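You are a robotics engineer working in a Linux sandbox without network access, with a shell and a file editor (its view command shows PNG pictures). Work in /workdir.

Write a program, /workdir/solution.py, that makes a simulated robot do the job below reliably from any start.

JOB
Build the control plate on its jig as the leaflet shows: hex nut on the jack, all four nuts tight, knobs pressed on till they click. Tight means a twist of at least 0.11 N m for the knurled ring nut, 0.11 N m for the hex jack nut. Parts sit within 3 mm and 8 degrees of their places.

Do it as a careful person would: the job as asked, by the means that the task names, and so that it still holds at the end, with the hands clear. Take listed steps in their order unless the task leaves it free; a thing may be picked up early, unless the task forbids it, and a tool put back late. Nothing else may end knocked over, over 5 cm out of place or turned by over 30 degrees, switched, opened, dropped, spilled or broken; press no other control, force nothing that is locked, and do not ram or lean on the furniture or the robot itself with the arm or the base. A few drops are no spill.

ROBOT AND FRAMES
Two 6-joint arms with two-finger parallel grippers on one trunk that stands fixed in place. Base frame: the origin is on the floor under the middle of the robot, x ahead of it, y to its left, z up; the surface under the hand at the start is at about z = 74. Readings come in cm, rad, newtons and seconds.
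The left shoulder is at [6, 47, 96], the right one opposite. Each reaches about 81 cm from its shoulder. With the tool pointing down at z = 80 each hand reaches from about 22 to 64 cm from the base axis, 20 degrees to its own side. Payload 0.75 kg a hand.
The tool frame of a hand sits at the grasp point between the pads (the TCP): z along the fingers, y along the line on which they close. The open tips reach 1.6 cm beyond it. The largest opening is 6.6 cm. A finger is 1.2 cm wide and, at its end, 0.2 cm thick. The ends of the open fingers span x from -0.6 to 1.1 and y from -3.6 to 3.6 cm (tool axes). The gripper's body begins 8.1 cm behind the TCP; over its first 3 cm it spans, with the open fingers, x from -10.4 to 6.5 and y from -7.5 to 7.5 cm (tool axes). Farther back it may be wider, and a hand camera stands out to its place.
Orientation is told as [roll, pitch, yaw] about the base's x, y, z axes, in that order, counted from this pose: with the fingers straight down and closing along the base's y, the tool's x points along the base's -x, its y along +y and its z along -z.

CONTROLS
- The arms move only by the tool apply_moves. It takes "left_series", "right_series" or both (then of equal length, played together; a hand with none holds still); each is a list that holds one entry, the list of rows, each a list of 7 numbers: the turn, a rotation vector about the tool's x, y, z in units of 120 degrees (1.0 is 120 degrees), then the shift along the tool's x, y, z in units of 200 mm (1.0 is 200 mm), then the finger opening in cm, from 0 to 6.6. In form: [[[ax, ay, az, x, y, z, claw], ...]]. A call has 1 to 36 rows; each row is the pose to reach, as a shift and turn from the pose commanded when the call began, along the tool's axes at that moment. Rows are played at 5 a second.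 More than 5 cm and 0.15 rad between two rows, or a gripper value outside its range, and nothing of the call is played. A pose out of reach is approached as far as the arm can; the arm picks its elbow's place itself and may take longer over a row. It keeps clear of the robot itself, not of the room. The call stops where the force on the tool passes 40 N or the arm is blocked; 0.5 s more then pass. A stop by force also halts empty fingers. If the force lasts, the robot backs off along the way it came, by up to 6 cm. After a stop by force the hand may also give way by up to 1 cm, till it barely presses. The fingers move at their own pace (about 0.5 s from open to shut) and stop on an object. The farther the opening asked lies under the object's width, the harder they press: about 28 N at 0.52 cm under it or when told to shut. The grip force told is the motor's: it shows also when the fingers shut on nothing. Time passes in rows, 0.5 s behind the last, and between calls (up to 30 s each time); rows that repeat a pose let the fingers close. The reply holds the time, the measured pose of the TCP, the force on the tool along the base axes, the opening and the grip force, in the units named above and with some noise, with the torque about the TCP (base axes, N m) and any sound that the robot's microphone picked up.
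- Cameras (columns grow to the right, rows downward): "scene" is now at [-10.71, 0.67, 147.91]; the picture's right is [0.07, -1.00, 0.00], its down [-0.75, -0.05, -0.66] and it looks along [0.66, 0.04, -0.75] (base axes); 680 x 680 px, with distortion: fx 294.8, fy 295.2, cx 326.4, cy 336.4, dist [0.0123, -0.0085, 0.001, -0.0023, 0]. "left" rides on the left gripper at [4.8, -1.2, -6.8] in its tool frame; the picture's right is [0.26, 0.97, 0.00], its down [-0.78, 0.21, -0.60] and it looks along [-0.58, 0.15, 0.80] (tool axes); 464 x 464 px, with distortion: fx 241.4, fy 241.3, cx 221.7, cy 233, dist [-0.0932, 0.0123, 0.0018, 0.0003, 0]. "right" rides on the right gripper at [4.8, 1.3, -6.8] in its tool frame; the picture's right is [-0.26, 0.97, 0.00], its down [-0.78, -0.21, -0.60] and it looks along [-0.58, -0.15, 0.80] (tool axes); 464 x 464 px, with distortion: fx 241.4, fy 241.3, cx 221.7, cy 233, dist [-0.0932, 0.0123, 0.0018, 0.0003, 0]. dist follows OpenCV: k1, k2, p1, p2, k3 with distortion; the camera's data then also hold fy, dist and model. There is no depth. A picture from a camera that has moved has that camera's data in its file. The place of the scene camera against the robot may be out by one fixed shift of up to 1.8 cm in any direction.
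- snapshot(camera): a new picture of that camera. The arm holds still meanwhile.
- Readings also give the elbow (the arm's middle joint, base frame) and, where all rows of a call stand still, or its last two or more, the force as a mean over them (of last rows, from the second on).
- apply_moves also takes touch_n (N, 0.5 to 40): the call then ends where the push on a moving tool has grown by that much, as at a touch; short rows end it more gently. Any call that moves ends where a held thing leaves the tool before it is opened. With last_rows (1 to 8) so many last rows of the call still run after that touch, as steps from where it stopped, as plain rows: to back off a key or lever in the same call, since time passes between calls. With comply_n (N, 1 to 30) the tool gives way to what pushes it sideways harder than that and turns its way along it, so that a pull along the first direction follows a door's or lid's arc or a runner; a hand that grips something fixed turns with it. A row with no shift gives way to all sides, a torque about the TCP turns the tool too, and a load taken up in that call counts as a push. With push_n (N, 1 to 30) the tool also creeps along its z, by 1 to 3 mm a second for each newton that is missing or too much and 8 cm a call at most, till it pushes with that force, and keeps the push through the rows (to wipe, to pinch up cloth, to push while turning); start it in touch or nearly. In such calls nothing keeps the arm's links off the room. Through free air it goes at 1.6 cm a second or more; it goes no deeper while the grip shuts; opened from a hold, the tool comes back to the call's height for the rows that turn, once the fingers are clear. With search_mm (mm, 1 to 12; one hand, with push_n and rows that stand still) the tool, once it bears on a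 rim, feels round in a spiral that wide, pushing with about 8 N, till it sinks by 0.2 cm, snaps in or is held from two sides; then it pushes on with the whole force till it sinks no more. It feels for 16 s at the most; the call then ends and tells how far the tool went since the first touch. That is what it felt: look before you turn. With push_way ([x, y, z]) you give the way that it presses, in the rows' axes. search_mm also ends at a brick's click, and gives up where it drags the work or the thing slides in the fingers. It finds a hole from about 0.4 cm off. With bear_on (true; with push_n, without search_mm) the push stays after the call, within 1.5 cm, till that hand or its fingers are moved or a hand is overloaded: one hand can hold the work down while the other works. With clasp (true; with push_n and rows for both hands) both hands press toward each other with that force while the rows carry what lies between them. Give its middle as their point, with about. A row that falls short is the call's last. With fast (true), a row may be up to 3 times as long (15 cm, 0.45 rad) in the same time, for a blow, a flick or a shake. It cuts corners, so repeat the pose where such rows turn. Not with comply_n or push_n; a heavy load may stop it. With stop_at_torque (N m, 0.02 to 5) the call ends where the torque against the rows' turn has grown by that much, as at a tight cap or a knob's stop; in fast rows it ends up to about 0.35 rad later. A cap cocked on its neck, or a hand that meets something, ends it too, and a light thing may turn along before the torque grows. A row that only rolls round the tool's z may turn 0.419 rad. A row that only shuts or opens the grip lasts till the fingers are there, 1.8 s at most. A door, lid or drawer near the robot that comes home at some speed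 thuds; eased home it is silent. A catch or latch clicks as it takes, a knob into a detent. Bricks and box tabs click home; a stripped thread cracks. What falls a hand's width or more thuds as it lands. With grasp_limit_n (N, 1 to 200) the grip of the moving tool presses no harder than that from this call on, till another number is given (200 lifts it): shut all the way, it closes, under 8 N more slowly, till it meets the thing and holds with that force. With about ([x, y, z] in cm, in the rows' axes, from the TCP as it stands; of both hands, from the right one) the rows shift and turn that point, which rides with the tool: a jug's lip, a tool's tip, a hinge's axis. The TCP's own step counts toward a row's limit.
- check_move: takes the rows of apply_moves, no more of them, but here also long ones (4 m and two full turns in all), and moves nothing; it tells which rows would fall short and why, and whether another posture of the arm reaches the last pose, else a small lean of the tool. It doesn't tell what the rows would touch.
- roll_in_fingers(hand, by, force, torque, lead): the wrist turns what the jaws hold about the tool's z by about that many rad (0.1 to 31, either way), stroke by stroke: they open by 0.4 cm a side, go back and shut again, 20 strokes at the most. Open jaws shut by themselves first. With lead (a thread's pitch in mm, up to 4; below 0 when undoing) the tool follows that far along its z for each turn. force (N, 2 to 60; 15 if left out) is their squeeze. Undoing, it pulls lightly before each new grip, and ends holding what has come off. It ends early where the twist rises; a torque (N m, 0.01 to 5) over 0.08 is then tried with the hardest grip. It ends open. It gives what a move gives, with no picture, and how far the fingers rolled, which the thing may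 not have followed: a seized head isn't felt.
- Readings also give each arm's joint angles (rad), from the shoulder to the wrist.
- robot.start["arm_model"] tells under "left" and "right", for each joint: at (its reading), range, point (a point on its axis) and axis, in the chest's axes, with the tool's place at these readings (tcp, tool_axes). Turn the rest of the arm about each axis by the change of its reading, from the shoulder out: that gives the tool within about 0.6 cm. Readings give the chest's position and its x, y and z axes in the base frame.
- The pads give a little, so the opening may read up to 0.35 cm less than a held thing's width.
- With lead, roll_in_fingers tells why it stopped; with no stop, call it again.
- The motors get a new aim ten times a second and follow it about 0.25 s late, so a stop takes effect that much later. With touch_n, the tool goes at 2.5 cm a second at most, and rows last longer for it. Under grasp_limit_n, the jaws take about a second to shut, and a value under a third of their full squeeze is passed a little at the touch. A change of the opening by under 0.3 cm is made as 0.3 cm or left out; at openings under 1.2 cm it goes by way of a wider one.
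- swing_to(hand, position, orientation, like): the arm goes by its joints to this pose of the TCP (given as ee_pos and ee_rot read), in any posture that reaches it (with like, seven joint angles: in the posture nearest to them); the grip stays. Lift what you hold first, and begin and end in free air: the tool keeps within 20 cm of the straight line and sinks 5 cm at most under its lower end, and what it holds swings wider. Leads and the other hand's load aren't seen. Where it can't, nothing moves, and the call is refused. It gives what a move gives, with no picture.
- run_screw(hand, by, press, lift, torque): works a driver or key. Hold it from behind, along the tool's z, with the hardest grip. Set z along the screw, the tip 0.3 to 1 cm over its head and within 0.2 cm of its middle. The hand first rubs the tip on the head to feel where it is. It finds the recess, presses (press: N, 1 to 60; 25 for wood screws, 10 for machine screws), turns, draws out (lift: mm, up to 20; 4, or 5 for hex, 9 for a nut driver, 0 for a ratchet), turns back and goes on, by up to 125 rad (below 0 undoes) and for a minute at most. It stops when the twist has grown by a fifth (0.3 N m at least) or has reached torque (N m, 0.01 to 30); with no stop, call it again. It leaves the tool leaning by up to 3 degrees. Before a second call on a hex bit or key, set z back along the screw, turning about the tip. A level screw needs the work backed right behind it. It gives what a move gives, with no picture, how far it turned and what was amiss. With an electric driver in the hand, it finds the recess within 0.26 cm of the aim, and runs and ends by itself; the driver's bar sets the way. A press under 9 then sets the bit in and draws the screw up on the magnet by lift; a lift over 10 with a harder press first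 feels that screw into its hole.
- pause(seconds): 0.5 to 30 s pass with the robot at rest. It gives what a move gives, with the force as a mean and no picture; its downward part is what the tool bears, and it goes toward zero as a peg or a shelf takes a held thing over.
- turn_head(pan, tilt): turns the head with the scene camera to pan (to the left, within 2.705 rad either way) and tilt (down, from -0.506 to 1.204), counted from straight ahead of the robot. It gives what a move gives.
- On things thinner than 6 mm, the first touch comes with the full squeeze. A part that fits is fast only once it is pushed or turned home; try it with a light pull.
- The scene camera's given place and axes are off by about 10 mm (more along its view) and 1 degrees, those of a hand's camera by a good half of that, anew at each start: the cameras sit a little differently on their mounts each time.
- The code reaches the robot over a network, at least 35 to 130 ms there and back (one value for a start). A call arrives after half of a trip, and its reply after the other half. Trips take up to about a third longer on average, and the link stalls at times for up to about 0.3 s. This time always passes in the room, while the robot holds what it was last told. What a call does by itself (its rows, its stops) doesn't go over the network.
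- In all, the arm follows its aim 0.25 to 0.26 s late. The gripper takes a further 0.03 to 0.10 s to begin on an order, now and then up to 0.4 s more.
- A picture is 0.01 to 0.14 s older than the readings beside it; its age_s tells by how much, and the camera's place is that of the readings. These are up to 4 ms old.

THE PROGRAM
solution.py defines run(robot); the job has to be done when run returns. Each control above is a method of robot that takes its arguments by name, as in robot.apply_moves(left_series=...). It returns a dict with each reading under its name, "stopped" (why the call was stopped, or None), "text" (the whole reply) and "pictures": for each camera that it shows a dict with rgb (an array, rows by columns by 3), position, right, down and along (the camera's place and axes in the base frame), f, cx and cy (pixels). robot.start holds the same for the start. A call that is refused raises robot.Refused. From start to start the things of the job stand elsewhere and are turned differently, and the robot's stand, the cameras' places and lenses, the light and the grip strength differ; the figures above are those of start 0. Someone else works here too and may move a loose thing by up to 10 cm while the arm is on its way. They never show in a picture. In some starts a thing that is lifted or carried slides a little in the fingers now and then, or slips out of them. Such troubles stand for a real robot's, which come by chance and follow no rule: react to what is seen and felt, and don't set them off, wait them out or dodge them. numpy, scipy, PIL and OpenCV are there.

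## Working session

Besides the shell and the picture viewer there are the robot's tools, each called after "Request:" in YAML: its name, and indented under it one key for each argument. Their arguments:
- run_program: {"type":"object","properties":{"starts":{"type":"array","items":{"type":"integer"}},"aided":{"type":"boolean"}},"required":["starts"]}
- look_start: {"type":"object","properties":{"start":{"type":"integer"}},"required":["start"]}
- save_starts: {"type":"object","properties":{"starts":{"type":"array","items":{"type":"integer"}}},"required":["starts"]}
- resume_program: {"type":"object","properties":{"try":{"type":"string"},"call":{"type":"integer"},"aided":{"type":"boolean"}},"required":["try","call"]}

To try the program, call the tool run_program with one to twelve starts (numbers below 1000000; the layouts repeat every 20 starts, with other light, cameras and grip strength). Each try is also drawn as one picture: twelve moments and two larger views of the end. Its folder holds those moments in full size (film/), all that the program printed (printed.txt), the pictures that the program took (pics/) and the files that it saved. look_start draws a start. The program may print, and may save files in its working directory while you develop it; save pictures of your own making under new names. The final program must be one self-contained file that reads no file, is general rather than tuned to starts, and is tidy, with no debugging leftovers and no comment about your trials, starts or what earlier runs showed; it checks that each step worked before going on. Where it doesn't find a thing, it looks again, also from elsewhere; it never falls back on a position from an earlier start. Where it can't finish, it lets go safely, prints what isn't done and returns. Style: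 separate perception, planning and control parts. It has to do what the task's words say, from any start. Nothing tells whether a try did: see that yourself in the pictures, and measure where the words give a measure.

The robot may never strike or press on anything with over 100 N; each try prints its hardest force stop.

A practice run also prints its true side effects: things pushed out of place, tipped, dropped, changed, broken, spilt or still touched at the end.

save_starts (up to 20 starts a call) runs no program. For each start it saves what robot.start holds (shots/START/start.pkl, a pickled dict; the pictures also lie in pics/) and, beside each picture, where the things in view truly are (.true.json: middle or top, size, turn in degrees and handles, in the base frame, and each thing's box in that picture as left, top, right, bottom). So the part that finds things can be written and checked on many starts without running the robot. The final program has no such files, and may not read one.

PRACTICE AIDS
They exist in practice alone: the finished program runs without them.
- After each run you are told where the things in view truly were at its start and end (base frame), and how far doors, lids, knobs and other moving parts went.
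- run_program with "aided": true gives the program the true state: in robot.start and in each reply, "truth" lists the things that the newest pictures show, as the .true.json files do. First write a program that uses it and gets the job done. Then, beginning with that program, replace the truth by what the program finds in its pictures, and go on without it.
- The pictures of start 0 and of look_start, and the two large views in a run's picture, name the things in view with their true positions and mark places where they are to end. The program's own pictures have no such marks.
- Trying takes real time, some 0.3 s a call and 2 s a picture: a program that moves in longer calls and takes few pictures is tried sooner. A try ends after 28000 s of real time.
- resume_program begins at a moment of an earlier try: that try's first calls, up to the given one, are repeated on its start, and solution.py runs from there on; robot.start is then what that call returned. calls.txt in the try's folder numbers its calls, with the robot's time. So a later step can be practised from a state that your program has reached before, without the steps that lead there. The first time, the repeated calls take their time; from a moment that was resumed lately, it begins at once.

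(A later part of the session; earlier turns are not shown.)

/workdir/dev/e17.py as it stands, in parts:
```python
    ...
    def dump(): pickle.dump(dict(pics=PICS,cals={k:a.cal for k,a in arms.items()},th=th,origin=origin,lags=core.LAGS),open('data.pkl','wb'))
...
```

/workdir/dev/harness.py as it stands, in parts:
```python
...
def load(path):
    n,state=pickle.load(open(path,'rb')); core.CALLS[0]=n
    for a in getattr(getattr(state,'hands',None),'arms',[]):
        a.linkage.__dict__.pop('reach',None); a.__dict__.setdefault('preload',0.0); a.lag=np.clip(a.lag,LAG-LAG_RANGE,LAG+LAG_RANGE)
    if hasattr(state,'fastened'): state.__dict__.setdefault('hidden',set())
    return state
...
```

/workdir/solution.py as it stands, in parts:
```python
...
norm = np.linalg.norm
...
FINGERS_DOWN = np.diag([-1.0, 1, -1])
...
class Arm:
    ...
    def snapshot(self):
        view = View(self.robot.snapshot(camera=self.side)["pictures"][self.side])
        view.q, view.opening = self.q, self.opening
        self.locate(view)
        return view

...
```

```bash
cd /workdir && sed -n 195,420p src/5_arm.py; sed -n 480,720p src/8_job.py
```

```text
        view.screens = fingers_at(view.tool, view.opening)

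    def play(self, orders, claw=None, **options):
        """Command a list of joint angles, one for each row."""
        self.claw = self.claw if claw is None else float(np.clip(claw, 0, FULL_OPEN))
        poses, last = [], self.order
        for order in orders:
            step = untwist(inverse(self.linkage.tool(last)) @ self.linkage.tool(order), np.zeros(3))
            swing = max(norm(step[3:]), abs(order - last).max())
            parts = int(max(norm(step[:3]) / 4.2, swing / (0.4 if options.get("fast") else 0.135))) + 1
            poses += [last + (order - last) * (k + 1) / parts for k in range(parts)]
            last = order
        while poses:
            back, rows = inverse(self.linkage.tool(self.order)), []
            for order in poses[:36]:
                step = untwist(back @ self.linkage.tool(order), np.zeros(3))
                if rows and norm(step[3:]) > 2.6:
                    break
                rows.append([*map(float, step[3:] / deg(120)), *map(float, step[:3] / 20), self.claw])
            reply = self.call("apply_moves", **{self.side + "_series": [rows]}, **options)
            for order in poses[:len(rows)]:
                self.play_used = np.clip(self.play_used + (order - self.order) / self.sure_play, 0, 1)
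                self.order = order
            poses = poses[len(rows):]
            self.take(reply)
            if reply["stopped"]:
                self.lose_step()
                return reply["stopped"]
        return None

    def lose_step(self):
        """Guess the order, after the robot has changed it by itself."""
        self.order, self.play_used, self.in_step = self.q - self.lag.mean(0), np.full(6, 0.5), False

    def swing(self, q):
        """Go to joint angles by an absolute order, so that the commanded pose is known exactly."""
        T = self.linkage.tool(q)
        angles = Rotation.from_matrix(T[:3, :3] @ FINGERS_DOWN).as_euler("xyz")
        reply = self.call("swing_to", hand=self.side, position=T[:3, 3].tolist(), orientation=angles.tolist())
        self.take(reply)
        self.lose_step()
        if not reply["stopped"]:
            self.order, self.in_step = q.copy(), True
        self.check(reply["stopped"])

    def path(self, goals, pace, fast=False, q=None):
        """Joint angles along straight lines of the tool through the goals."""
        route, q = [], self.q if q is None else q
        for goal in goals:
            start, end = self.cal.tool(q), self.cal.joints(goal)
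            if self.linkage.slack(end) < -0.05:
                raise Trouble("out of reach")
            count = int(max(norm(goal[:3, 3] - start[:3, 3]) / pace, norm(goal[:3, 2] - start[:3, 2]) / 0.08,
                            abs(end[5] - q[5]) / (0.35 if fast else 0.125))) + 1
            for share in np.arange(1, count + 1) / count:
                axis = unit(start[:3, 2] + share * (goal[:3, 2] - start[:3, 2]))
                side = unit(np.cross(axis, X_AXIS))
                joints = self.cal.joints(pose(start[:3, 3] + share * (goal[:3, 3] - start[:3, 3]),
                                              np.c_[np.cross(side, axis), side, axis]))
                joints[5] = q[5] + share * (end[5] - q[5])
                route.append(joints)
            q = end
        return route

    def orders(self, route):
        """The orders for a route, each joint ahead by its lag, and the way that each joint moves last."""
        at, order, heading, orders = self.q, self.order, np.zeros(6), []
        for q in route:
            moves = abs(q - at) > 6e-4
            heading = np.where(moves, np.sign(q - at), heading)
            order = np.where(moves, q - np.where(heading > 0, *self.lag), order)
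            at = np.where(moves, q, at)
            orders.append(order)
        return orders, heading

    def follow(self, route, claw=None, free=True, **options):
        """Run through joint angles; in free air, learn the joints' lags."""
        start, (orders, heading) = self.q, self.orders(route)
        stopped = self.play(orders + orders[-1:], claw, **options)
        if free and self.in_step:
            for j in np.flatnonzero(heading):
                row, gone = int(heading[j] < 0), (self.q[j] - start[j]) * heading[j]
                lag = self.q[j] - self.order[j]
                if abs(gone) > 2e-3 or (self.lag[row, j] - lag) * heading[j] > 0:
                    self.lag[row, j] += np.clip(LEARNING[j] * (lag - self.lag[row, j]), -0.005, 0.005)
            self.lag = np.clip(self.lag, LAG - LAG_RANGE, LAG + LAG_RANGE)
        return stopped

    def move(self, *goals, claw=None, pace=2.5, **options):
        """Go through tool poses in free air."""
        self.check(self.follow(self.path(goals, pace, options.get("fast")), claw, **options))

    def steps(self, shift, point=TIP):
        """Joint steps for a small shift of a point of the tool, by the shoulder and the light wrist joints."""
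        tool, axes, points = self.linkage.chain(self.q + self.cal.zeros)
        rates = np.cross(axes, carry(tool, point) - points) @ self.cal.base[:3, :3].T
        ease = np.array([0.1, 1, 0.1, 1, 1, 0])
        return ease * (np.linalg.pinv(rates.T * ease) @ shift)

    def taken_up(self, step):
        """The order at which the joints are just about to follow a step."""
        band = self.sure_play
        ahead = np.minimum(band * (1 - self.play_used), np.maximum(self.q - self.order - self.lag[0] + 1.5e-3, 0))
        return self.order + np.where(step > 4e-4, ahead, 0) - np.where(step < -4e-4, band * self.play_used, 0)

    def nudge(self, shift, point=TIP):
        """Shift the tool a little from where it is."""
        step, count = self.steps(shift, point), int(norm(shift) / 0.2) + 1
        if shift[2] < 0.1:
            step[1] = max(step[1], 0)
        order = self.taken_up(step)
        self.check(self.play([order + step * min(1, (k + 1) / count) for k in range(count + 1)]))

    def glide(self, goal, point=TIP, sideways=0.08, over=0.07, under=0.14):
        """Come down until a point of the tool is where the goal puts it; tells what is left."""
        for left in range(8, -1, -1):
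            miss = carry(goal, point) - carry(self.tool, point)
            drop = -miss[2]
            aligned = norm(miss[:2]) < sideways * (1 + 0.2 * max(0, 5 - left))
            too_low = drop < -under and left > 2
            if left == 0 or aligned and drop < over and not too_low:
                note('glide', 8 - left, miss)
                return miss
            if too_low:
                self.move(shifted(self.tool, UP * (1.2 - drop)), shifted(goal, UP * 0.5), pace=0.5)
            else:
                share = 1.0 if drop < 0.3 and (aligned or left < 4) else 0.6
                self.nudge(np.r_[miss[:2], -max(drop * share - CREEP, 0)], point)

    def sink(self, goal, point=TIP, firmness=0.45, pace=0.25):
        """Come down to a goal until the tool bears lightly on something; tells how high over the goal it is."""
        def miss():
            return carry(goal, point) - carry(self.tool, point)

        owed = 0.0
        for _ in range(14):
            left = -miss()[2]
            if left < 0.08 or owed > firmness:
                break
            step = min(left, pace + 0.15 * (owed < 0.05 and left > 0.6))
            self.nudge(np.r_[miss()[:2], -step], point)
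            owed = max(0, owed + step - left - miss()[2])
        note('sink', _, owed, miss(), self.force)
        return -miss()[2]

    def relax(self, claw=None):
        """Stop pressing on whatever the tool touches."""
        self.check(self.play([self.q - self.lag.mean(0)] * 2, claw))
        self.play_used[:] = 0.5

    def bear_down(self):
        """Shut the fingers and lean on them lightly, so that the arm cannot wander upward with what they hold."""
        down = self.bearing(0.2)
        order = self.taken_up(down * [0, 1, 0, 0, 0, 0]) + down
        self.preload = max(0, self.q[1] - order[1] - 0.001)
        order[1] += self.preload
        self.play([self.order, order], 0)

    def ease_off(self, claw):
        """Open the fingers and take the shoulder back, so that the tool neither creeps nor bears down."""
        order = self.order.copy()
        if self.play_used[1] > 0.6:
            order[1] -= 0.012 + self.preload
            self.play_used[1] += self.preload / self.sure_play[1]
        self.check(self.play([order] * 2, claw))

    def bearing(self, depth):
        """The joint steps that press straight down, as hard as a spring sunk by depth."""
        tool, axes, points = self.linkage.chain(self.q + self.cal.zeros)
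        levers = -np.cross(axes, carry(tool, TIP) - points)[:, 2]
        step = levers * SOFTNESS
        return step * depth / (step @ levers)

    def wiggle(self, radius, depth, spin=0.0, turns=3):
        """Bear down while the wrist leads the tool round a widening spiral."""
        down = self.bearing(depth)
        order, share = self.taken_up(down * [0, 1, 0, 0, 0, 0]) + down, np.arange(1, 11 * turns + 1) / (11 * turns)
        size, phase = (0.08 + radius * share) / 21.5, 2 * np.pi * turns * share
        orders = np.tile(order, (len(share), 1))
        orders[:, 3:] += np.c_[size * np.sin(phase), size * np.cos(phase), spin * np.sin(phase * 5 / 3)]
        self.check(self.play([*orders, order, order]))

    def wipe(self, shift):
        """Feel down to what lies under the tool, and bear on it lightly through a level shift."""
        step = self.steps(shift)
        orders = [self.order + step * share for share in np.clip(np.arange(-8, 21) / 16, 0, 1.15)]
        self.play(orders, push_n=5, push_way=(-self.tool[2, :3]).tolist())
        self.lose_step()
        self.order[1], self.play_used[1] = self.order[1] + 0.035, 1     # the push stays in the order

    def circling(self, pivot, arc, pace, sway):
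        """A route that turns the tool round an upright axis while shoulder and elbow rest.

        The wrist sways sideways by up to sway, to keep the fingers level where the tool has to lean."""
        start, route = self.tool, []
        out = unit((pivot - self.shoulder) * [1, 1, 0])
        side, behind = np.cross(UP, out), pivot - self.wrist(start)
        for angle in np.linspace(0, arc, int(abs(arc) / pace) + 2)[1:]:
            T, q = twist(np.r_[0, 0, 0, UP * angle], pivot) @ start, self.q.copy()
            if sway:
                offset = np.clip((behind @ out) * (T[:3, 1] @ out) / max(T[:3, 1] @ side, 0.01), -sway, sway)
                q[0] += (offset + behind @ side) / ((pivot - behind - self.shoulder) @ out)
            wrist = self.wrist(self.cal.tool(q))
            R = turn(np.cross(unit(pivot - self.wrist(T)), unit(pivot - wrist))) @ T[:3, :3]
            route.append(self.cal.joints(pose(wrist + self.linkage.hand * R[:, 2], R)))
        return route

    @staticmethod
    def check(stopped):
        if stopped:
            raise Trouble("the arm was stopped")

    def grip(self, opening):
        """Move the fingers alone."""
        self.play([self.order], opening)
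            again, sightings[verdict] = verdict in sightings, seen
            if verdict == SEATED or again and verdict != HIDDEN:
                break
        verdict = next(verdict for verdict in (SEATED, ASKEW, MISSING, HIDDEN) if verdict in sightings)
        seen = sightings[verdict]
        if self.is_locked(step) and seen.score < step.kind.outline + 0.07:
            verdict = HIDDEN
        unclear = verdict == ASKEW and seen.score < step.kind.outline + 0.07 and step.kind is not PLATE
        if unclear and self.uppermost(step) is step and not (was_built and self.bench.built[step].turned):
            self.record(step, MISSING, None)
            seen = self.scrutinise(step.kind, carry(seen.T, step.kind.core))
            if seen and not sits_nearly(step, seen):
                return
            verdict = MISSING if seen is None else SEATED if sits_right(step, seen) else ASKEW
        note('INSPECTED', step.kind.name, step.y, verdict)
        self.record(step, verdict, seen)
        if verdict == HIDDEN:
            self.hidden.add(step)
        if verdict == MISSING and was_built:
            self.retrieve(step.kind, point)

    def review(self, view, latest=None):
        """Check all that a view shows of the work, and inspect what is in doubt."""
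        colours, doubts = Colours(view, []), []
        for step, part in self.bench.built.items():
            if step is latest or step in self.fastened or self.is_locked(step):
                continue
            under = latest is not None and latest.covers(step)
            bare = self.uppermost(step) is step or under and step.kind is POT and latest.kind in (PLATE, WASHER)
            closely = bare and step.kind in (POT, JACK) and norm(part.middle - view.eye) < 15
            verdict, _ = self.sight(colours, step, closely)
            if verdict in (ASKEW, MISSING) or verdict == HIDDEN and under and step.kind is WASHER:
                doubts.append(step)
        for step in doubts:
            note('DOUBT', step.kind.name, step.y)
            self.inspect(step)

    def look_over(self):
        """Review the whole work from near by."""
        for spot in JIG_SPOTS:
            point = np.array([*spot, PLATE_SEAT])
            self.review(self.hands.look_at(self.hands.arm or self.hands.nearest_arm(point), point, 4, 0, deg(18)))

    def uppermost(self, step):
        """The step whose part has to come off first to lay a step's place bare, or else that step."""
        covers = [other for other in self.bench.built if other.covers(step)]
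        return self.uppermost(max(covers, key=lambda other: other.rest)) if covers else step

    def is_locked(self, step):
        """Whether a step's part lies under a nut that has been turned or a knob that has clicked."""
        return any(other.covers(step) and (other in self.fastened or part.turned > 0 or self.is_locked(other))
                   for other, part in self.bench.built.items())

    # ---- the tasks

    def plan(self, step):
        """The best carry of any part that suits a step, seen from near by."""
        hands, kind, checked, goal = self.hands, step.kind, [], step.pose(step.release)
        for roll in (0, 0, 1.2, -1.2) * 2:
            parts = checked or self.search(kind)
            if not parts:
                break
            plan = min((plan_carry(hands.arms, hands.obstacles(part), part, goal) for part in parts),
                       key=lambda plan: plan.cost)
            part, possible = plan.part, np.isfinite(plan.cost)
            note('plan', kind.name, plan.cost, plan.arm.side, part.T[:3, 3], np.degrees(np.arccos(-(part.T @ plan.grasp)[2, 2])), plan.touch, plan.direct, plan.target[:3, 3])
            if checked and part.fallen:
                return min(plan, plan_righting(hands.arms, hands.obstacles(part), part), key=lambda plan: plan.cost)
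            if checked:
                return plan
            if not part.fallen:
                kinds = (PLATE,) if kind is PLATE else RINGS + TALL_PARTS
                self.survey(part.middle, kinds, 7, roll, plan.arm if possible else None)
            if kind is not PLATE and (part.fallen or self.troubles[step] > 1 or not self.bench.near(kind, part.middle)):
                self.scrutinise(kind, carry(part.T, kind.core))
            checked = self.bench.near(kind, part.middle)
        self.troubles[step] += 3
        self.inspect(step)
        raise Trouble(f"no {kind.name} is to be found")

    def fetch(self, step):
        """Bring a part to its place on the jig, or to where it can better be taken."""
        if step.kind is PLATE:
            self.look_over()
            if self.next_task()[1] is not step:
                return
        hands, plan = self.hands, self.plan(step)
        if sits_right(step, plan.part):
            self.record(step, SEATED, plan.part)
        elif np.isinf(plan.cost) or self.troubles[step] == 5 and step.kind not in TALL_PARTS:
            self.troubles[step] += 1
            self.retrieve(step.kind, hands.drag(plan.part))
        else:
            hands.pick(plan)
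            if plan.direct:
                self.mount(step, plan.target)
            elif plan.target is None:
                self.troubles[step] += 1
                self.note_down(hands.set_aside())
            else:
                self.note_down(hands.put(plan.target, PIN_TOP if plan.target[2, 3] > 1 else None))

    def mount(self, step, target):
        """Put the held part in its place, and look how it and the rest sit."""
        arm, clicks = self.hands.arm, self.hands.arm.clicks
        left = self.hands.put(target, step.gate)
        view = self.hands.look(left)
        verdict, seen = self.sight(Colours(view, []), step, True, yaw_of(left.T))
        if verdict == SEATED:
            self.record(step, verdict, seen)
        else:
            self.bench.built[step] = Part(step.kind, step.pose(step.rest, yaw_of(left.T)))
            self.inspect(step)
        if step.kind is KNOB and step in self.bench.built and arm.clicks > clicks:
            self.fastened.add(step)
        self.review(view, step if step in self.bench.built else None)

    def tamp(self, step):
        self.troubles[step] += 4 * self.is_locked(step)
        self.hands.tamp(self.bench.built[step])
        self.inspect(step)

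    def take_off(self, step):
        """Take a part off the jig again."""
        hands, part = self.hands, self.bench.built.pop(step)
        self.troubles[step] += 1
        self.bench.loose.append(part)
        obstacles = hands.obstacles(part, *[TOP_OF_JIG] * (part.kind is PLATE))
        plan = plan_carry(hands.arms, obstacles, part, waysides(hands.arms, obstacles, part.kind)[0])
        if np.isinf(plan.cost):
            raise Trouble(f"the {step.kind.name} cannot be taken off")
        hands.pick(plan)
        self.askew[step] = 0
        self.note_down(hands.set_aside())

    def fasten(self, step):
        part = self.bench.built[step]
        if step.kind is KNOB:
            self.hands.press_home(part)
        else:
            self.hands.screw_down(part)
        self.fastened.add(step)
        self.review(self.hands.look())

    def next_task(self):
        """The first thing that is wanting and can be done, with its step; None when there is none."""
        built = self.bench.built
        for step in self.steps:
            top = self.uppermost(step)
            if self.is_locked(step) or step in self.fastened:
                if step.kind is PLATE and self.askew[step]:
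                    return self.tamp, step
                continue
            if step not in built:
                return (self.fetch, step) if top is step else (self.take_off, top)
            if self.askew[step] and not built[step].turned:
                twisted = step.kind is POT and abs(yaw_of(built[step].T)) > MOST_YAW
                may_settle = top is step and self.askew[step] < 3 and not twisted
                return (self.tamp, step) if may_settle else (self.take_off, top)
            if step.kind in NUTS + (KNOB,):
                return self.fasten, step
        return None

    def recover(self, step):
        """Get the hand empty and clear, and find again what it has lost."""
        hands = self.hands
        for _ in range(4):
            try:
                if hands.arm is None:
                    return
                spot, lost = hands.arm.tip, None if hands.holds() else hands.held
                if hands.holds():
                    self.note_down(hands.set_aside())
                else:
                    hands.let_go()
                    over_its_place = norm(spot[:2] - (0, step.y)) < (7.5 if step.kind is PLATE else 2.5)
                    if over_its_place or step in self.bench.built:
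                        self.inspect(step)
                if lost and step not in self.bench.built:
                    self.retrieve(lost, spot)
                if step.kind in NUTS and step in self.bench.built:
                    self.inspect(PLATE_STEP)
                    self.look_over()
                return
            except MISHAPS as trouble:
                note('TROUBLE in recovery', trouble)
                print(f"While freeing the hand: {trouble}.")
        raise Trouble("the hand does not get free")

    def build(self):
        for _ in range(MOST_TASKS):
            if self.next_task() is None:
                return
            task, step = self.next_task()
            if self.troubles[step] > MOST_TROUBLES:
                raise Trouble(f"the {step.kind.name} keeps going wrong")
            CHECK(self, task.__name__, step)
            try:
                task(step)
            except MISHAPS as trouble:
                note('TROUBLE', trouble)
                print(f"Going on after a mishap: {trouble}.")
                self.troubles[step] += 1
                self.recover(step)
        raise Trouble("the parts keep coming off")

    def audit(self):
        """See whether the plate and the pots under it still sit right."""
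        self.hidden.clear()
        for step in [PLATE_STEP] + POT_STEPS:
            self.inspect(step)

    def withdraw(self):
        """Leave the work with the hands empty and clear."""
        hands = self.hands
        for way_out in (hands.set_aside, hands.let_go, hands.let_go):
            try:
                if hands.held:
                    way_out()
                return hands.park()
            except MISHAPS as trouble:
                print(f"While withdrawing: {trouble}.")

    def shortcomings(self):
        """What is not done, in words."""
        for step in self.steps:
            name = step.kind.name + f" on post {POST_Y.index(step.y) + 1}" if step.y else step.kind.name
            if step not in self.bench.built:
                yield f"the {name} is not in place"
            elif self.askew[step]:
                yield f"the {name} sits askew"
            elif step.kind in NUTS + (KNOB,) and step not in self.fastened:
                yield f"the {name} is not fast"
            elif step in self.hidden:
                yield f"the {name} could not be seen to sit right"


def run(robot):
    cv2.setNumThreads(1)
    job = Job(robot)
    try:
```

```bash
cd /workdir; grep -n "def plan_order" -A22 src/7_plan.py; grep -n "^class Step" -A50 src/2_models.py; cat dev/seek.py; head -c 900 $(ls shots/*/pics/*.true.json | head -1); cat dev/main.py; cat dev/opts.py
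```

```text
318:def plan_order(arms):
319-    """All steps in the leaflet's order; nuts within easy reach come first, as they steady the work for the rest."""
320-    def stretch(step):
321-        tool = step.pose(step.rest) @ hold(0, 0, 0)
322-        return min(norm(arm.beyond_reach(tool)) for arm in arms) * (step.kind in NUTS)
323-
324-    return [step for stage in STAGES for step in sorted(stage, key=stretch)]
152:class Step:
153-    """One part's way onto the jig, told by the heights of its underside."""
154-
155-    def __init__(self, kind, y, gate, release, rest, slack, tilt):
156-        self.kind, self.y = kind, y
157-        self.gate = gate                # where it may catch on a rim
158-        self.release = release          # where it is let go
159-        self.rest = rest                # where it then comes to rest
160-        self.slack, self.tilt = slack, deg(tilt)    # how much higher, and how tilted, it may be seen there
161-
162-    def pose(self, z, yaw=0.0):
163-        return upright((0, self.y, z), yaw)
164-
165-    def covers(self, other):
166-        return self.rest > other.rest and (self.y == other.y or PLATE in (self.kind, other.kind))
167-
168-
169-POT_STEPS = [Step(POT, y, BLOCK_TOP, POT_FLOOR, POT_FLOOR, 0.16, 3) for y in POST_Y[:3]]
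170-PLATE_STEP = Step(PLATE, 0, SHAFT_TOP, 3.4, PLATE_SEAT, 0.14, 4.5)
171-# The leaflet's stages, in their order; within a stage the order is free.
172-STAGES = (POT_STEPS,
173-          [Step(JACK, POST_Y[3], LOW_BLOCK_TOP, JACK_FLOOR, JACK_FLOOR, 0.16, 3.5)],
174-          [PLATE_STEP],
175-          [Step(WASHER, y, SHAFT_TOP, 3.65, WASHER_SEAT, 0.2, 7) for y in POST_Y[:3]]
176-          + [Step(WASHER, POST_Y[3], BUSHING_TOP, 3.55, WASHER_SEAT, 0.2, 7)],
177-          [Step(RING_NUT, y, SHAFT_TOP, 3.95, 3.85, 0.35, 15) for y in (POST_Y[1], POST_Y[2], POST_Y[0])]
178-          + [Step(HEX_NUT, POST_Y[3], None, 3.75, 3.9, 0.25, 10)],
179-          [Step(KNOB, y, SHAFT_TOP, 4.25, KNOB_SEAT, 0.5, 10) for y in POST_Y[:3]])
180-
181-# The hand, in its tool frame.
182-TIP_Z, TIP_X0, TIP_X1 = 1.55, -0.1, 0.87
183-TIP = np.array([(TIP_X0 + TIP_X1) / 2, 0, TIP_Z])
184-FINGER_END = np.array([(TIP_X1, 0, TIP_Z), (TIP_X0, 0, TIP_Z), (TIP_X1, 0.21, TIP_Z), (TIP_X0, 0.21, TIP_Z),
185-                       (1.68, 0.39, -2.5), (-1.56, 0.39, -2.5), (1.68, 1.99, -2.5), (-1.56, 1.2, -2.5)])
186-FINGER_ROOT = np.vstack([FINGER_END[4:], [(3.4, 0.7, -5.5), (3.4, 3.2, -5.5), (-2.6, 0.7, -5.5), (-2.6, 2.6, -5.5),
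187-                                          (2.0, 0.8, -8.1), (2.0, 3.2, -8.1), (-2.6, 0.8, -8.1), (-2.6, 3.2, -8.1)]])
188-HAND_BODY = Shape([prism(rectangle(-2.8, 3.0, -7.5, 7.5), -13, -8.1, step=1.5),
189-                   prism(rectangle(3.0, 6.5, -2.8, 2.8), -11, -6.6, step=1.5),
190-                   prism(rectangle(-10.4, -2.8, -2.6, 2.6), -13, -8.1, step=1.5)])
191-FINGER = Shape([Solid(FINGER_END, "black", 0.12), Solid(FINGER_ROOT, "black", 1.0)])
192-OTHER_FINGER = Shape([Solid(s.corners * [1, -1, 1], "black", step) for s, step in zip(FINGER.solids, (0.12, 1.0))])
193-
194-
195-def fingers_at(tool, opening):
196-    """Both fingers as (shape, pose)."""
197-    return [(FINGER, tool @ pose((0, opening / 2, 0))), (OTHER_FINGER, tool @ pose((0, -opening / 2, 0)))]
198-
199-
200-def finger_ends(tool, opening):
201-    """How low the gripping edge of each finger reaches."""
202-    return np.array([carry(T, FINGER_END[:2])[:, 2].min() for _, T in fingers_at(tool, opening)])
from harness import *
def things(r):
    t=r.get('truth')
    if isinstance(t,dict): t=t['things']
    return [(x['name'][-8:],np.round(x['centre'],2).tolist()) for x in t or [] if 40<x['centre'][0]<50 and -3<x['centre'][1]<14]
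def run(robot):
    s=robot.start
    print({k:s[k] for k in s if k.startswith('right_')}, s.get('stopped'), [l for l in s['text'].split('\n') if not l.startswith(('left_','right_'))])
    print('right',things(robot.snapshot(camera='right')))
    print('scene',things(robot.snapshot(camera='scene')))
{"time_s": 0.0, "things": [{"name": "control pot", "centre": [29.2, 15.0, 75.6], "size": [2.4, 3.7, 3.2], "yaw": -15.0, "tilt": 0, "foot_top_z": [74.0, 77.2], "box": [213, 77, 242, 104]}, {"name": "control pot", "centre": [29.8, -6.3, 75.6], "size": [2.4, 3.7, 3.2], "yaw": 106.0, "tilt": 0, "foot_top_z": [74.0, 77.2], "box": [40, 23, 72, 62]}, {"name": "control pot", "centre": [49.1, 36.2, 75.6], "size": [2.4, 3.7, 3.2], "yaw": 136.0, "tilt": 0, "foot_top_z": [74.0, 77.2]}, {"name": "jack socket", "centre": [51.9, 22.1, 75.5], "size": [1.9, 1.6, 3.1], "yaw": 4.0, "tilt": 0, "foot_top_z": [74.0, 77.1], "box": [220, 236, 231, 252]}, {"name": "bare control plate", "centre": [52.0, 10.0, 75.8], "size": [18.8, 3.6, 0.2], "yaw": -90.0, "tilt": 0, "foot_top_z": [75.7, 75.9], "box": [105, 208, 211, 249]}, {"name": "brass washer", "centre": [37.3, -6.0, 75.7], "size": [1.8, 1.8, 0.2], "yaw": 95.0from harness import *
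import traceback,json,sys
cv2.setNumThreads(1)
def shown(view,parts,tag,crop=True):
    items=[(p.kind.shape,p.T,(0,255,0)) for p in parts]
    if crop and parts[0].kind is not PLATE: im=overlay(view,items,3,parts[0].middle,70 if parts[0].kind in RINGS else 90); im=cv2.resize(im,(420,420),interpolation=cv2.INTER_AREA)
    else: im=overlay(view,items,1)
    cv2.putText(im,f'{core.CALLS[0]} {tag}',(4,30),0,.55,(0,255,255),2); cv2.imwrite(f'o{core.CALLS[0]:04d}_{tag}.jpg',im,[1,88])
    B=JOB[0].bench
    d=dict(T=view.T,tool=view.tool,opening=view.opening,parts=[(p.kind.name,p.T) for p in parts],bodies=[(p.kind.name,p.T) for p in B.built.values()],loose=[(p.kind.name,p.T) for p in B.loose],focal=view.focal,centre=view.centre,lens=view.lens,png=cv2.imencode('.png',view.rgb)[1])
    pickle.dump(d,open(f'v{core.CALLS[0]:04d}_{tag}.pkl','wb'))
KINDS={k.name:k for k in RINGS+TALL_PARTS+(PLATE,)}
ALL=[s for st in STAGES for s in st]
def kind_of(n): return KINDS[n]
def step_of(i): return ALL[i]
core.Kind.__reduce__=lambda s:(kind_of,(s.name,))
core.Step.__reduce__=lambda s:(step_of,(ALL.index(s),))
JOB=[None]; TR=[None]; STOP=[None]; T0=time.time()
class Enough(Exception): pass
def check(job,task,step):
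    for a in job.hands.arms: a.reply={k:v for k,v in a.reply.items() if k!='pictures'}
    pickle.dump((core.CALLS[0],job),open(f'ck{core.CALLS[0]:04d}.pkl','wb')); note('TASK',task,step.kind.name,step.y,'t',TIME[0],'cpu',round(time.process_time()),'real',round(time.time()-T0))
    if STOP[0] and STOP[0](task,step): raise Enough()
TIME=[0]
_take=Arm.take
def take(s,reply):
    _take(s,reply); TIME[0]=reply.get('time_s')
    if TR[0] and hasattr(s,'order'):
        names=[];f=sys._getframe(1)
        while f and len(names)<4: names.append(f.f_code.co_name); f=f.f_back
        pickle.dump(dict(n=core.CALLS[0],side=s.side,who=names,q=s.q,order=s.order.copy(),tip=s.tip,force=s.force,moment=s.moment,opening=s.opening,used=s.play_used.copy(),lag=s.lag.copy(),t=TIME[0],stopped=reply.get('stopped')),TR[0]); TR[0].flush()
Arm.take=take
def start(robot,path=None):
    robot=begin(robot); core.SHOWN[0]=shown; core.CHECKS[0]=check; TR[0]=open('trace.pkl','wb')
    if path:
        job=load(path); job.robot=job.hands.robot=robot
        if not hasattr(job,'troubles'): job.troubles=collections.Counter()
        for a in job.hands.arms: a.robot=robot
    else: job=Job(robot)
    JOB[0]=job
    return job
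def run(robot):
    path=None; s=os.getcwd().split('start')[-1]
    if robot.start['time_s']>0: path=json.load(open('/workdir/dev/resume.json'))[s]
    job=start(robot,path)
    import opts
    STOP[0]=lambda task,step: opts.stop(int(s),task,step,job)
    try:
        if not path: job.set_up()
        opts.before(int(s),job)
        job.build(); job.audit(); job.withdraw(); note('DONE'); print('DONE',core.CALLS[0],'calls',list(job.shortcomings())); opts.after(int(s),job)
    except Enough: note('ENOUGH'); opts.after(int(s),job)
    except Exception as e:
        note('FAILED',traceback.format_exc()); print('FAILED',repr(e))
from harness import *
import main
def stop(s,task,step,job): return time.time()-main.T0>110*60
def before(s,job): pass
def after(s,job): pass
```

```bash
cd /workdir && f=$(ls runs/054*/log.txt | head -1); echo $f; grep -n "ring nut" $f | head -12; awk '/fetch ring nut/{c++} c==1' $f | head -40 | cut -c1-200; ls runs/054_start*/ck* | head -5; ls -d runs/05[0-7]* | tr '\n' ' '
```

```text
runs/054_start230/log.txt
31:[58] found [  0. -18.   0.] [('washer', [6.2, -15.9, 1.6], 0, 0, 0.56), ('washer', [-2.6, -16.0, 1.6], 0, 0, 0.67), ('ring nut', [-2.6, -21.5, 1.6], 1, 0, 0.72), ('washer', [1.8, -15.9, 1.6], 0, 0, 0.51), ('ring nut', [1.8, -21.5, 1.6], -1, 0, 0.58)]
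33:[60] found [  8. -18.   0.] [('washer', [1.8, -15.9, 1.6], 0, 0, 0.77), ('ring nut', [1.8, -21.5, 1.6], 0, 0, 0.69), ('washer', [6.2, -15.9, 1.6], 0, 0, 0.58), ('hex nut', [10.6, -21.5, 1.6], 56, 0, 0.69), ('washer', [10.8, -17.4, 0.5], 0, 0, 0.51), ('ring nut', [6.2, -21.5, 1.6], 0, 0, 0.61)]
136:[213] found [ -2.601 -15.966   0.   ] [('ring nut', [2.7, -22.6, 0.5], 0, 0, 0.58), ('ring nut', [-2.6, -21.6, 1.6], 0, 0, 0.71), ('washer', [1.8, -15.9, 1.6], 0, 0, 0.67), ('washer', [-2.6, -16.0, 1.6], 0, 0, 0.76)]
154:[242] found [  1.801 -15.905   0.   ] [('ring nut', [1.8, -21.5, 1.6], 1, 0, 0.71), ('washer', [6.2, -15.9, 1.6], 1, 0, 0.64), ('washer', [1.8, -15.9, 1.6], 0, 0, 0.69), ('ring nut', [7.2, -22.8, 0.5], 0, 0, 0.6), ('washer', [10.8, -17.4, 0.5], 0, 0, 0.63)]
172:[269] found [  6.178 -15.907   0.   ] [('washer', [10.9, -17.4, 0.5], 0, 0, 0.63), ('ring nut', [1.8, -21.5, 1.6], 0, 0, 0.65), ('washer', [6.2, -15.9, 1.6], 0, 0, 0.57), ('ring nut', [6.2, -21.5, 1.6], 0, 0, 0.56), ('hex nut', [10.6, -21.5, 1.6], 59, 0, 0.72)]
190:[298] found [ 10.946 -17.381   0.   ] [('ring nut', [6.2, -21.5, 1.6], 0, 0, 0.69), ('hex nut', [10.6, -21.5, 1.6], 1, 0, 0.69), ('washer', [10.9, -17.4, 0.5], 0, 0, 0.58)]
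205:[326] TASK fetch ring nut 2.100 t 426.700 cpu 34 real 476
206:[326] plan ring nut 1.566 right [  1.814 -21.521   1.599] 0.007 False False [-10.   -9.5   0. ]
208:[328] found [  1.814 -21.521   0.   ] [('ring nut', [6.2, -21.5, 1.6], 0, 0, 0.56), ('ring nut', [-2.6, -21.5, 1.6], 0, 0, 0.7), ('ring nut', [1.8, -21.5, 1.6], 1, 0, 0.65)]
209:[328] plan ring nut 1.566 right [  1.824 -21.507   1.599] 0.007 False False [-10.   -9.5   0. ]
211:[330] seen ring nut 0.614 [ 0.017 -0.018 -0.001  0.    -0.     0.008]
215:[336] held ring nut 0.622 0.664 [ 0.037  0.025 -0.058  0.027 -0.008 -0.008]
[326] TASK fetch ring nut 2.100 t 426.700 cpu 34 real 476
[326] plan ring nut 1.566 right [  1.814 -21.521   1.599] 0.007 False False [-10.   -9.5   0. ]
[328] station right 0.538 0.506 293.166 [ 0.002 -0.008 -0.002  0.    -0.     0.001]
[328] found [  1.814 -21.521   0.   ] [('ring nut', [6.2, -21.5, 1.6], 0, 0, 0.56), ('ring nut', [-2.6, -21.5, 1.6], 0, 0, 0.7), ('ring nut', [1.8, -21.5, 1.6], 1, 0, 0.65)]
[328] plan ring nut 1.566 right [  1.824 -21.507   1.599] 0.007 False False [-10.   -9.5   0. ]
[330] station right 0.649 0.523 176.449 [ 0.004 -0.034  0.035 -0.    -0.001  0.001]
[330] seen ring nut 0.614 [ 0.017 -0.018 -0.001  0.    -0.     0.008]
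[334] glide 3 [-0.013  0.032 -0.001]
[335] grip [-0.013  0.032 -0.001] 1.580 25.900 [  1.832 -21.534   1.528]
[336] station right 0.674 0.567 134.684 [ 0.02  -0.034  0.03   0.    -0.001 -0.   ]
[336] held ring nut 0.622 0.664 [ 0.037  0.025 -0.058  0.027 -0.008 -0.008]
[339] station right 0.626 0.540 181.354 [-0.024  0.021  0.057  0.002 -0.001 -0.   ]
[339] held ring nut 0.628 0.665 [ 0.044  0.031 -0.124  0.001 -0.005 -0.007]
[344] glide 5 [-0.08  -0.016 -0.068]
[346] sink 2 0.178 [ 0.036  0.011 -0.046] [-3.9 -6.1  4.3]
[350] station right 0.545 0.569 253.158 [-0.04   0.024  0.024  0.002 -0.002 -0.001]
[350] put ring nut 0.736 [-10.111  -9.558  -0.001]
runs/054_start230/ck0060.pkl
runs/054_start230/ck0089.pkl
runs/054_start230/ck0115.pkl
runs/054_start230/ck0144.pkl
runs/054_start230/ck0174.pkl
runs/050_start183 runs/051_start200 runs/051_start201 runs/051_start202 runs/051_start203 runs/051_start204 runs/051_start205 runs/051_start206 runs/051_start207 runs/051_start208 runs/051_start209 runs/051_start210 runs/051_start211 runs/052_start212 runs/052_start213 runs/052_start214 runs/052_start215 runs/052_start216 runs/052_start217 runs/052_start218 runs/052_start219 runs/052_start222 runs/052_start224 runs/052_start226 runs/052_start229 runs/053_start100 runs/053_start101 runs/053_start102 runs/053_start103 runs/053_start105 runs/053_start106 runs/053_start107 runs/053_start108 runs/053_start110 runs/053_start111 runs/053_start113 runs/053_start115 runs/054_start230 runs/054_start231 runs/054_start232 runs/054_start233 runs/054_start234 runs/054_start235 runs/054_start236 runs/054_start237 runs/054_start238 runs/054_start239 runs/054_start240 runs/054_start241 runs/055_start238 runs/056_start238 runs/057_start238 
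```

```bash
cd /workdir && cat > dev/jolt.py <<'E'
from harness import *
import json
def things(r):
    t=r.get('truth')
    if isinstance(t,dict): t=t['things']
    return [x for x in t or [] if 40<x['centre'][0]<50 and -14<x['centre'][1]<5 or 'washer' in x['name']]
def line(r):
    out=[]
    for x in sorted(things(r),key=lambda x:(x['name'],-x['centre'][1])):
        n={'brass washer':'w','control pot':'p','bare control plate':'PL','knurled ring nut':'N','jack socket':'j'}.get(x['name'])
        if n: out.append('%s(%.1f %.1f %.1f y%d t%d)'%(n,*x['centre'],x['yaw'],x.get('tilt',0)))
    return ' '.join(out)
def nut(r): return next((x for x in things(r) if 'ring nut' in x['name']),None)
def run(robot):
    s=robot.start; log=open('log.txt','w')
    print({k:s[k] for k in ('right_ee_pos','right_ee_rot','right_force','right_width')}, s.get('stopped'), [l for l in s['text'].split('\n') if 'sound' in l or 'hear' in l])
    robot.snapshot(camera='right'); r=robot.snapshot(camera='scene'); print(line(r))
    plan=json.load(open('/workdir/dev/jolt.json'))
    R=Rotation.from_euler('xyz',s['right_ee_rot']).as_matrix()@FINGERS_DOWN
    for shift in plan:
        v=R.T@np.array(shift[:3])/20; n=int(norm(shift[:3])/0.25)+1; claw=shift[3] if len(shift)>3 else 0
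        r=robot.apply_moves(right_series=[[[0,0,0,*map(float,v*min(1,(k+1)/n)),claw] for k in range(n+1)]])
        print(shift,r['right_ee_pos'],r['right_force'],r['stopped'] or '',line(r))
E
python3 -c "import json; json.dump([[0,0,-0.15]]*12,open('/workdir/dev/jolt.json','w'))"
printf "import sys; sys.path.insert(0,'/workdir/dev')\nfrom jolt import run\n" > solution.py
```

```text
(no output)
```

Request:
resume_program:
  try: "062_start258"
  call: 433
  aided: true

```text
start 258: the program ran to its end; ended at 649 s after 14 calls; force stops 1, the hardest at 41 N; side effects: cp nut1 is still touched; picture: runs/063_start258/film.png
truly, at the start (base frame, cm): control pot middle [30.8, -2.8, 75.6], turned -137.0 degrees; control pot middle [40.4, 17.2, 75.6], turned 124.0 degrees; control pot middle [38.4, -14.0, 75.6], turned -174.0 degrees; jack socket middle [51.0, 7.5, 75.5], turned -96.0 degrees; bare control plate middle [57.0, -5.0, 75.8], turned -90.0 degrees; brass washer middle [43.2, -22.3, 74.6], turned 100.0 degrees; brass washer middle [46.8, -20.9, 75.7], turned 90.0 degrees; brass washer middle [51.1, -21.0, 75.7], turned 91.0 degrees; brass washer middle [56.1, -22.3, 74.6], turned 88.0 degrees; knurled ring nut middle [42.4, -26.5, 75.8], turned 90.0 degrees; knurled ring nut middle [46.8, -26.5, 75.8], turned 90.0 degrees; knurled ring nut middle [51.2, -26.5, 75.8], turned 90.0 degrees; hex jack nut middle [55.6, -26.5, 75.8], turned 90.0 degrees; cream dome knob middle [53.7, 14.3, 74.9], turned -83.0 degrees; cream dome knob middle [44.7, 11.5, 74.9], turned 137.0 degrees; cream dome knob middle [34.6, 15.3, 74.9], turned -42.0 degrees
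truly, at the end (base frame, cm): control pot middle [44.3, 1.3, 77.4], turned -90.0 degrees; control pot middle [44.3, -7.1, 77.4], turned -90.0 degrees; control pot middle [44.4, -2.9, 77.4], turned -89.0 degrees; jack socket middle [45.0, -11.3, 76.3], turned -90.0 degrees; bare control plate middle [45.0, -5.0, 77.1], turned -90.0 degrees; brass washer middle [45.0, -7.1, 77.3], turned 100.0 degrees; brass washer middle [45.0, 1.3, 77.3], turned 110.0 degrees; brass washer middle [45.0, -2.9, 77.3], turned 91.0 degrees; brass washer middle [45.0, -11.3, 77.3], turned 68.0 degrees; knurled ring nut middle [45.1, -2.8, 78.1], turned 92.0 degrees; cream dome knob middle [53.7, 14.3, 74.9], turned -83.0 degrees; cream dome knob middle [44.7, 11.5, 74.9], turned 137.0 degrees; cream dome knob middle [34.6, 15.3, 74.9], turned -42.0 degrees; red pickup middle [33.5, 32.5, 75.0], turned -87.0 degrees; control plate leaflet middle [73.4, -4.9, 87.3], turned -87.0 degrees; blue pickup middle [41.5, 32.5, 75.0], turned -94.0 degrees
)
[0, 0, -0.15] [45.32, -2.71, 79.31] [5.1, 6.1, 8.0]  PL(45.0 -5.1 77.1 y-90 t0) w(44.9 1.3 77.3 y110 t0) w(44.9 -2.9 77.3 y92 t0) w(45.0 -7.2 77.3 y101 t0) w(45.0 -11.3 77.3 y69 t0) p(44.3 1.3 77.4 y-90 t0) p(44.3 -2.9 77.4 y-89 t0) p(44.3 -7.1 77.4 y-90 t0) j(45.0 -11.3 76.3 y-90 t0) N(45.0 -2.9 78.1 y91 t1)
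[0, 0, -0.15] [45.34, -2.7, 79.31] [2.1, 2.8, 9.5]  PL(45.0 -5.0 77.1 y-90 t0) w(45.0 1.3 77.3 y110 t0) w(44.9 -2.9 77.3 y92 t0) w(45.0 -7.2 77.3 y101 t0) w(45.0 -11.3 77.3 y69 t0) p(44.3 1.3 77.4 y-90 t0) p(44.3 -2.9 77.4 y-89 t0) p(44.3 -7.1 77.4 y-90 t0) j(45.0 -11.3 76.3 y-90 t0) N(45.0 -2.9 78.1 y91 t1)
[0, 0, -0.15] [45.35, -2.69, 79.31] [0.1, 0.7, 9.2]  PL(45.0 -5.0 77.1 y-90 t0) w(45.0 1.3 77.3 y110 t0) w(44.9 -2.9 77.3 y92 t0) w(45.0 -7.2 77.3 y101 t0) w(45.0 -11.3 77.3 y68 t0) p(44.3 1.3 77.4 y-90 t0) p(44.4 -2.9 77.4 y-89 t0) p(44.3 -7.1 77.4 y-90 t0) j(45.0 -11.3 76.3 y-90 t0) N(45.0 -2.9 78.1 y91 t1)
[0, 0, -0.15] [45.37, -2.67, 79.31] [3.3, 4.3, 10.6]  PL(45.0 -5.0 77.1 y-90 t0) w(45.0 1.3 77.3 y110 t0) w(45.0 -2.9 77.3 y92 t0) w(45.0 -7.2 77.3 y101 t0) w(45.0 -11.3 77.3 y68 t0) p(44.3 1.3 77.4 y-90 t0) p(44.4 -2.9 77.4 y-89 t0) p(44.3 -7.1 77.4 y-90 t0) j(45.0 -11.3 76.3 y-90 t0) N(45.0 -2.9 78.1 y91 t0)
[0, 0, -0.15] [45.41, -2.64, 79.31] [3.6, 5.8, 14.3]  PL(45.0 -5.0 77.1 y-90 t0) w(45.0 1.3 77.3 y110 t0) w(45.0 -2.9 77.3 y92 t0) w(45.0 -7.1 77.3 y100 t0) w(45.0 -11.3 77.3 y68 t0) p(44.3 1.3 77.4 y-90 t0) p(44.4 -2.9 77.4 y-89 t0) p(44.3 -7.1 77.4 y-90 t0) j(45.0 -11.3 76.3 y-90 t0) N(45.0 -2.8 78.1 y91 t0)
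[0, 0, -0.15] [45.41, -2.64, 79.31] [-1.3, -1.5, 13.4]  PL(45.0 -5.0 77.1 y-90 t0) w(45.0 1.3 77.3 y110 t0) w(45.0 -2.9 77.3 y92 t0) w(45.0 -7.1 77.3 y100 t0) w(45.0 -11.3 77.3 y68 t0) p(44.3 1.3 77.4 y-90 t0) p(44.4 -2.9 77.4 y-89 t0) p(44.3 -7.1 77.4 y-90 t0) j(45.0 -11.3 76.3 y-90 t0) N(45.1 -2.8 78.1 y91 t0)
[0, 0, -0.15] [45.42, -2.64, 79.31] [-2.9, -2.2, 13.6]  PL(45.0 -5.0 77.1 y-90 t0) w(45.0 1.3 77.3 y110 t0) w(45.0 -2.9 77.3 y92 t0) w(45.0 -7.1 77.3 y100 t0) w(45.0 -11.3 77.3 y68 t0) p(44.3 1.3 77.4 y-90 t0) p(44.4 -2.9 77.4 y-89 t1) p(44.3 -7.1 77.4 y-90 t0) j(45.0 -11.3 76.3 y-90 t0) N(45.1 -2.8 78.1 y91 t1)
[0, 0, -0.15] [45.43, -2.63, 79.3] [-9.8, -10.6, 14.0]  PL(45.0 -5.0 77.1 y-90 t0) w(45.0 1.3 77.3 y110 t0) w(45.0 -2.9 77.3 y91 t0) w(45.0 -7.1 77.3 y100 t0) w(45.0 -11.3 77.3 y68 t0) p(44.3 1.3 77.4 y-90 t0) p(44.4 -2.9 77.4 y-89 t1) p(44.3 -7.1 77.4 y-90 t0) j(45.0 -11.3 76.3 y-90 t0) N(45.1 -2.8 78.1 y92 t1)
```

```bash
cd /workdir && head -7 runs/063_start258/printed.txt
```

```text
{'right_ee_pos': [45.3, -2.69, 79.97], 'right_ee_rot': [-0.03, -0.113, 0.892], 'right_force': [0.5, 1.8, 2.1], 'right_width': 1.56} None []
PL(45.0 -5.0 77.1 y-90 t0) w(45.0 1.3 77.3 y110 t0) w(45.1 -2.9 77.3 y89 t0) w(45.0 -7.2 77.3 y100 t0) w(45.0 -11.3 77.3 y68 t0) p(44.3 1.3 77.4 y-90 t0) p(44.4 -2.9 77.4 y-89 t0) p(44.3 -7.1 77.4 y-90 t0) j(45.0 -11.3 76.3 y-90 t0) N(44.9 -2.9 78.7 y91 t1)
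[0, 0, -0.15] [45.31, -2.72, 79.89] [0.9, 1.2, 2.2]  PL(45.0 -5.0 77.1 y-90 t0) w(45.0 1.3 77.3 y110 t0) w(45.1 -2.9 77.3 y89 t0) w(45.0 -7.2 77.3 y100 t0) w(45.0 -11.3 77.3 y68 t0) p(44.3 1.3 77.4 y-90 t0) p(44.4 -2.9 77.4 y-89 t0) p(44.3 -7.1 77.4 y-90 t0) j(45.0 -11.3 76.3 y-90 t0) N(45.0 -2.9 78.7 y91 t1)
[0, 0, -0.15] [45.3, -2.72, 79.67] [0.5, 0.4, 3.0]  PL(45.0 -5.0 77.1 y-90 t0) w(45.0 1.3 77.3 y110 t0) w(45.1 -2.9 77.3 y89 t0) w(45.0 -7.2 77.3 y100 t0) w(45.0 -11.3 77.3 y68 t0) p(44.3 1.3 77.4 y-90 t0) p(44.4 -2.9 77.4 y-89 t0) p(44.3 -7.1 77.4 y-90 t0) j(45.0 -11.3 76.3 y-90 t0) N(45.0 -2.9 78.4 y91 t1)
[0, 0, -0.15] [45.32, -2.7, 79.59] [3.2, 2.9, 3.3]  PL(45.0 -5.0 77.1 y-90 t0) w(45.0 1.3 77.3 y110 t0) w(45.1 -2.9 77.3 y89 t0) w(45.0 -7.2 77.3 y100 t0) w(45.0 -11.3 77.3 y68 t0) p(44.3 1.3 77.4 y-90 t0) p(44.4 -2.9 77.4 y-89 t0) p(44.3 -7.1 77.4 y-90 t0) j(45.0 -11.3 76.3 y-90 t0) N(45.0 -2.9 78.4 y91 t1)
[0, 0, -0.15] [45.33, -2.72, 79.44] [1.8, 2.2, 3.1]  PL(44.9 -5.0 77.1 y-90 t0) w(44.9 1.3 77.3 y110 t0) w(44.9 -2.9 77.3 y92 t0) w(44.9 -7.2 77.3 y101 t0) w(45.0 -11.3 77.3 y69 t0) p(44.3 1.3 77.4 y-90 t0) p(44.3 -2.9 77.4 y-89 t0) p(44.3 -7.1 77.4 y-90 t0) j(45.0 -11.3 76.3 y-90 t0) N(45.0 -2.9 78.2 y91 t1)
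[0, 0, -0.15] [45.32, -2.71, 79.31] [5.1, 6.1, 8.0]  PL(45.0 -5.1 77.1 y-90 t0) w(44.9 1.3 77.3 y110 t0) w(44.9 -2.9 77.3 y92 t0) w(45.0 -7.2 77.3 y101 t0) w(45.0 -11.3 77.3 y69 t0) p(44.3 1.3 77.4 y-90 t0) p(44.3 -2.9 77.4 y-89 t0) p(44.3 -7.1 77.4 y-90 t0) j(45.0 -11.3 76.3 y-90 t0) N(45.0 -2.9 78.1 y91 t1)
```

```bash
cd /workdir && cat > dev/jolt.py <<'E'
from harness import *
import json
def things(r):
    t=r.get('truth')
    if isinstance(t,dict): t=t['things']
    return [x for x in t or [] if 40<x['centre'][0]<50 and -14<x['centre'][1]<5 or 'washer' in x['name']]
def some(r,n): return sorted([x for x in things(r) if n in x['name']],key=lambda x:-x['centre'][1])
def line(r):
    N=some(r,'ring nut')[0]; P=some(r,'plate')[0]; p=some(r,'pot')[1]
    return 'N(%.1f %.1f %.1f t%d) PL(%.1f %.1f %.1f t%d) p(%.1f %.1f %.1f t%d) w'%(*N['centre'],N['tilt'],*P['centre'],P['tilt'],*p['centre'],p['tilt'])+' '.join('%d%s'%(w['yaw'],'' if abs(w['centre'][2]-77.3)<0.15 else str(w['centre'])) for w in some(r,'washer'))
def run(robot):
    s=robot.start; log=open('log.txt','w'); cfg=json.load(open('/workdir/dev/jolt.json')); rng=np.random.default_rng(cfg['seed'])
    robot.snapshot(camera='right'); r=robot.snapshot(camera='scene'); print(line(r),file=log)
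    R=Rotation.from_euler('xyz',s['right_ee_rot']).as_matrix()@FINGERS_DOWN
    def go(shift,claw=0):
        v=R.T@np.array(shift,float)/20; n=int(norm(shift)/0.2)+1
        r=robot.apply_moves(right_series=[[[0,0,0,*map(float,v*min(1,(k+1)/n)),claw] for k in range(n+1)]])
        print(np.round(shift,2),r['right_ee_pos'],r['right_force'],r['stopped'] or '',line(r),file=log,flush=True); return r
    home=np.array(s['right_ee_pos'])
    for trial in range(cfg['n']):
        off=rng.normal(0,cfg['side'],2); before=[w['yaw'] for w in some(r,'washer')]; fmax=0
        for k in range(8):
            z=r['right_ee_pos'][2]; lat=np.clip(home[:2]+off-r['right_ee_pos'][:2],-0.2,0.2)
            r=go([*lat,-cfg['step']]); fmax=max(fmax,norm(r['right_force']))
            if some(r,'ring nut')[0]['centre'][2]<78.15: break
        after=[w['yaw'] for w in some(r,'washer')]
        print(trial,off.round(2),k+1,'F%.0f'%fmax,line(r))
        if any(abs(w['centre'][2]-77.3)>0.3 for w in some(r,'washer')) or len(after)<4: print('FLUNG'); return
        for k in range(8):
            r=go([*np.clip(home[:2]-r['right_ee_pos'][:2],-0.2,0.2)*0.5,0.4])
            if r['right_ee_pos'][2]>home[2]-0.15: break
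        if some(r,'plate')[0]['centre'][2]>77.4: print('LIFTED',line(r)); return
E
echo '{"seed":1,"n":25,"side":0.12,"step":0.4}' > dev/jolt.json
```

```text
(no output)
```

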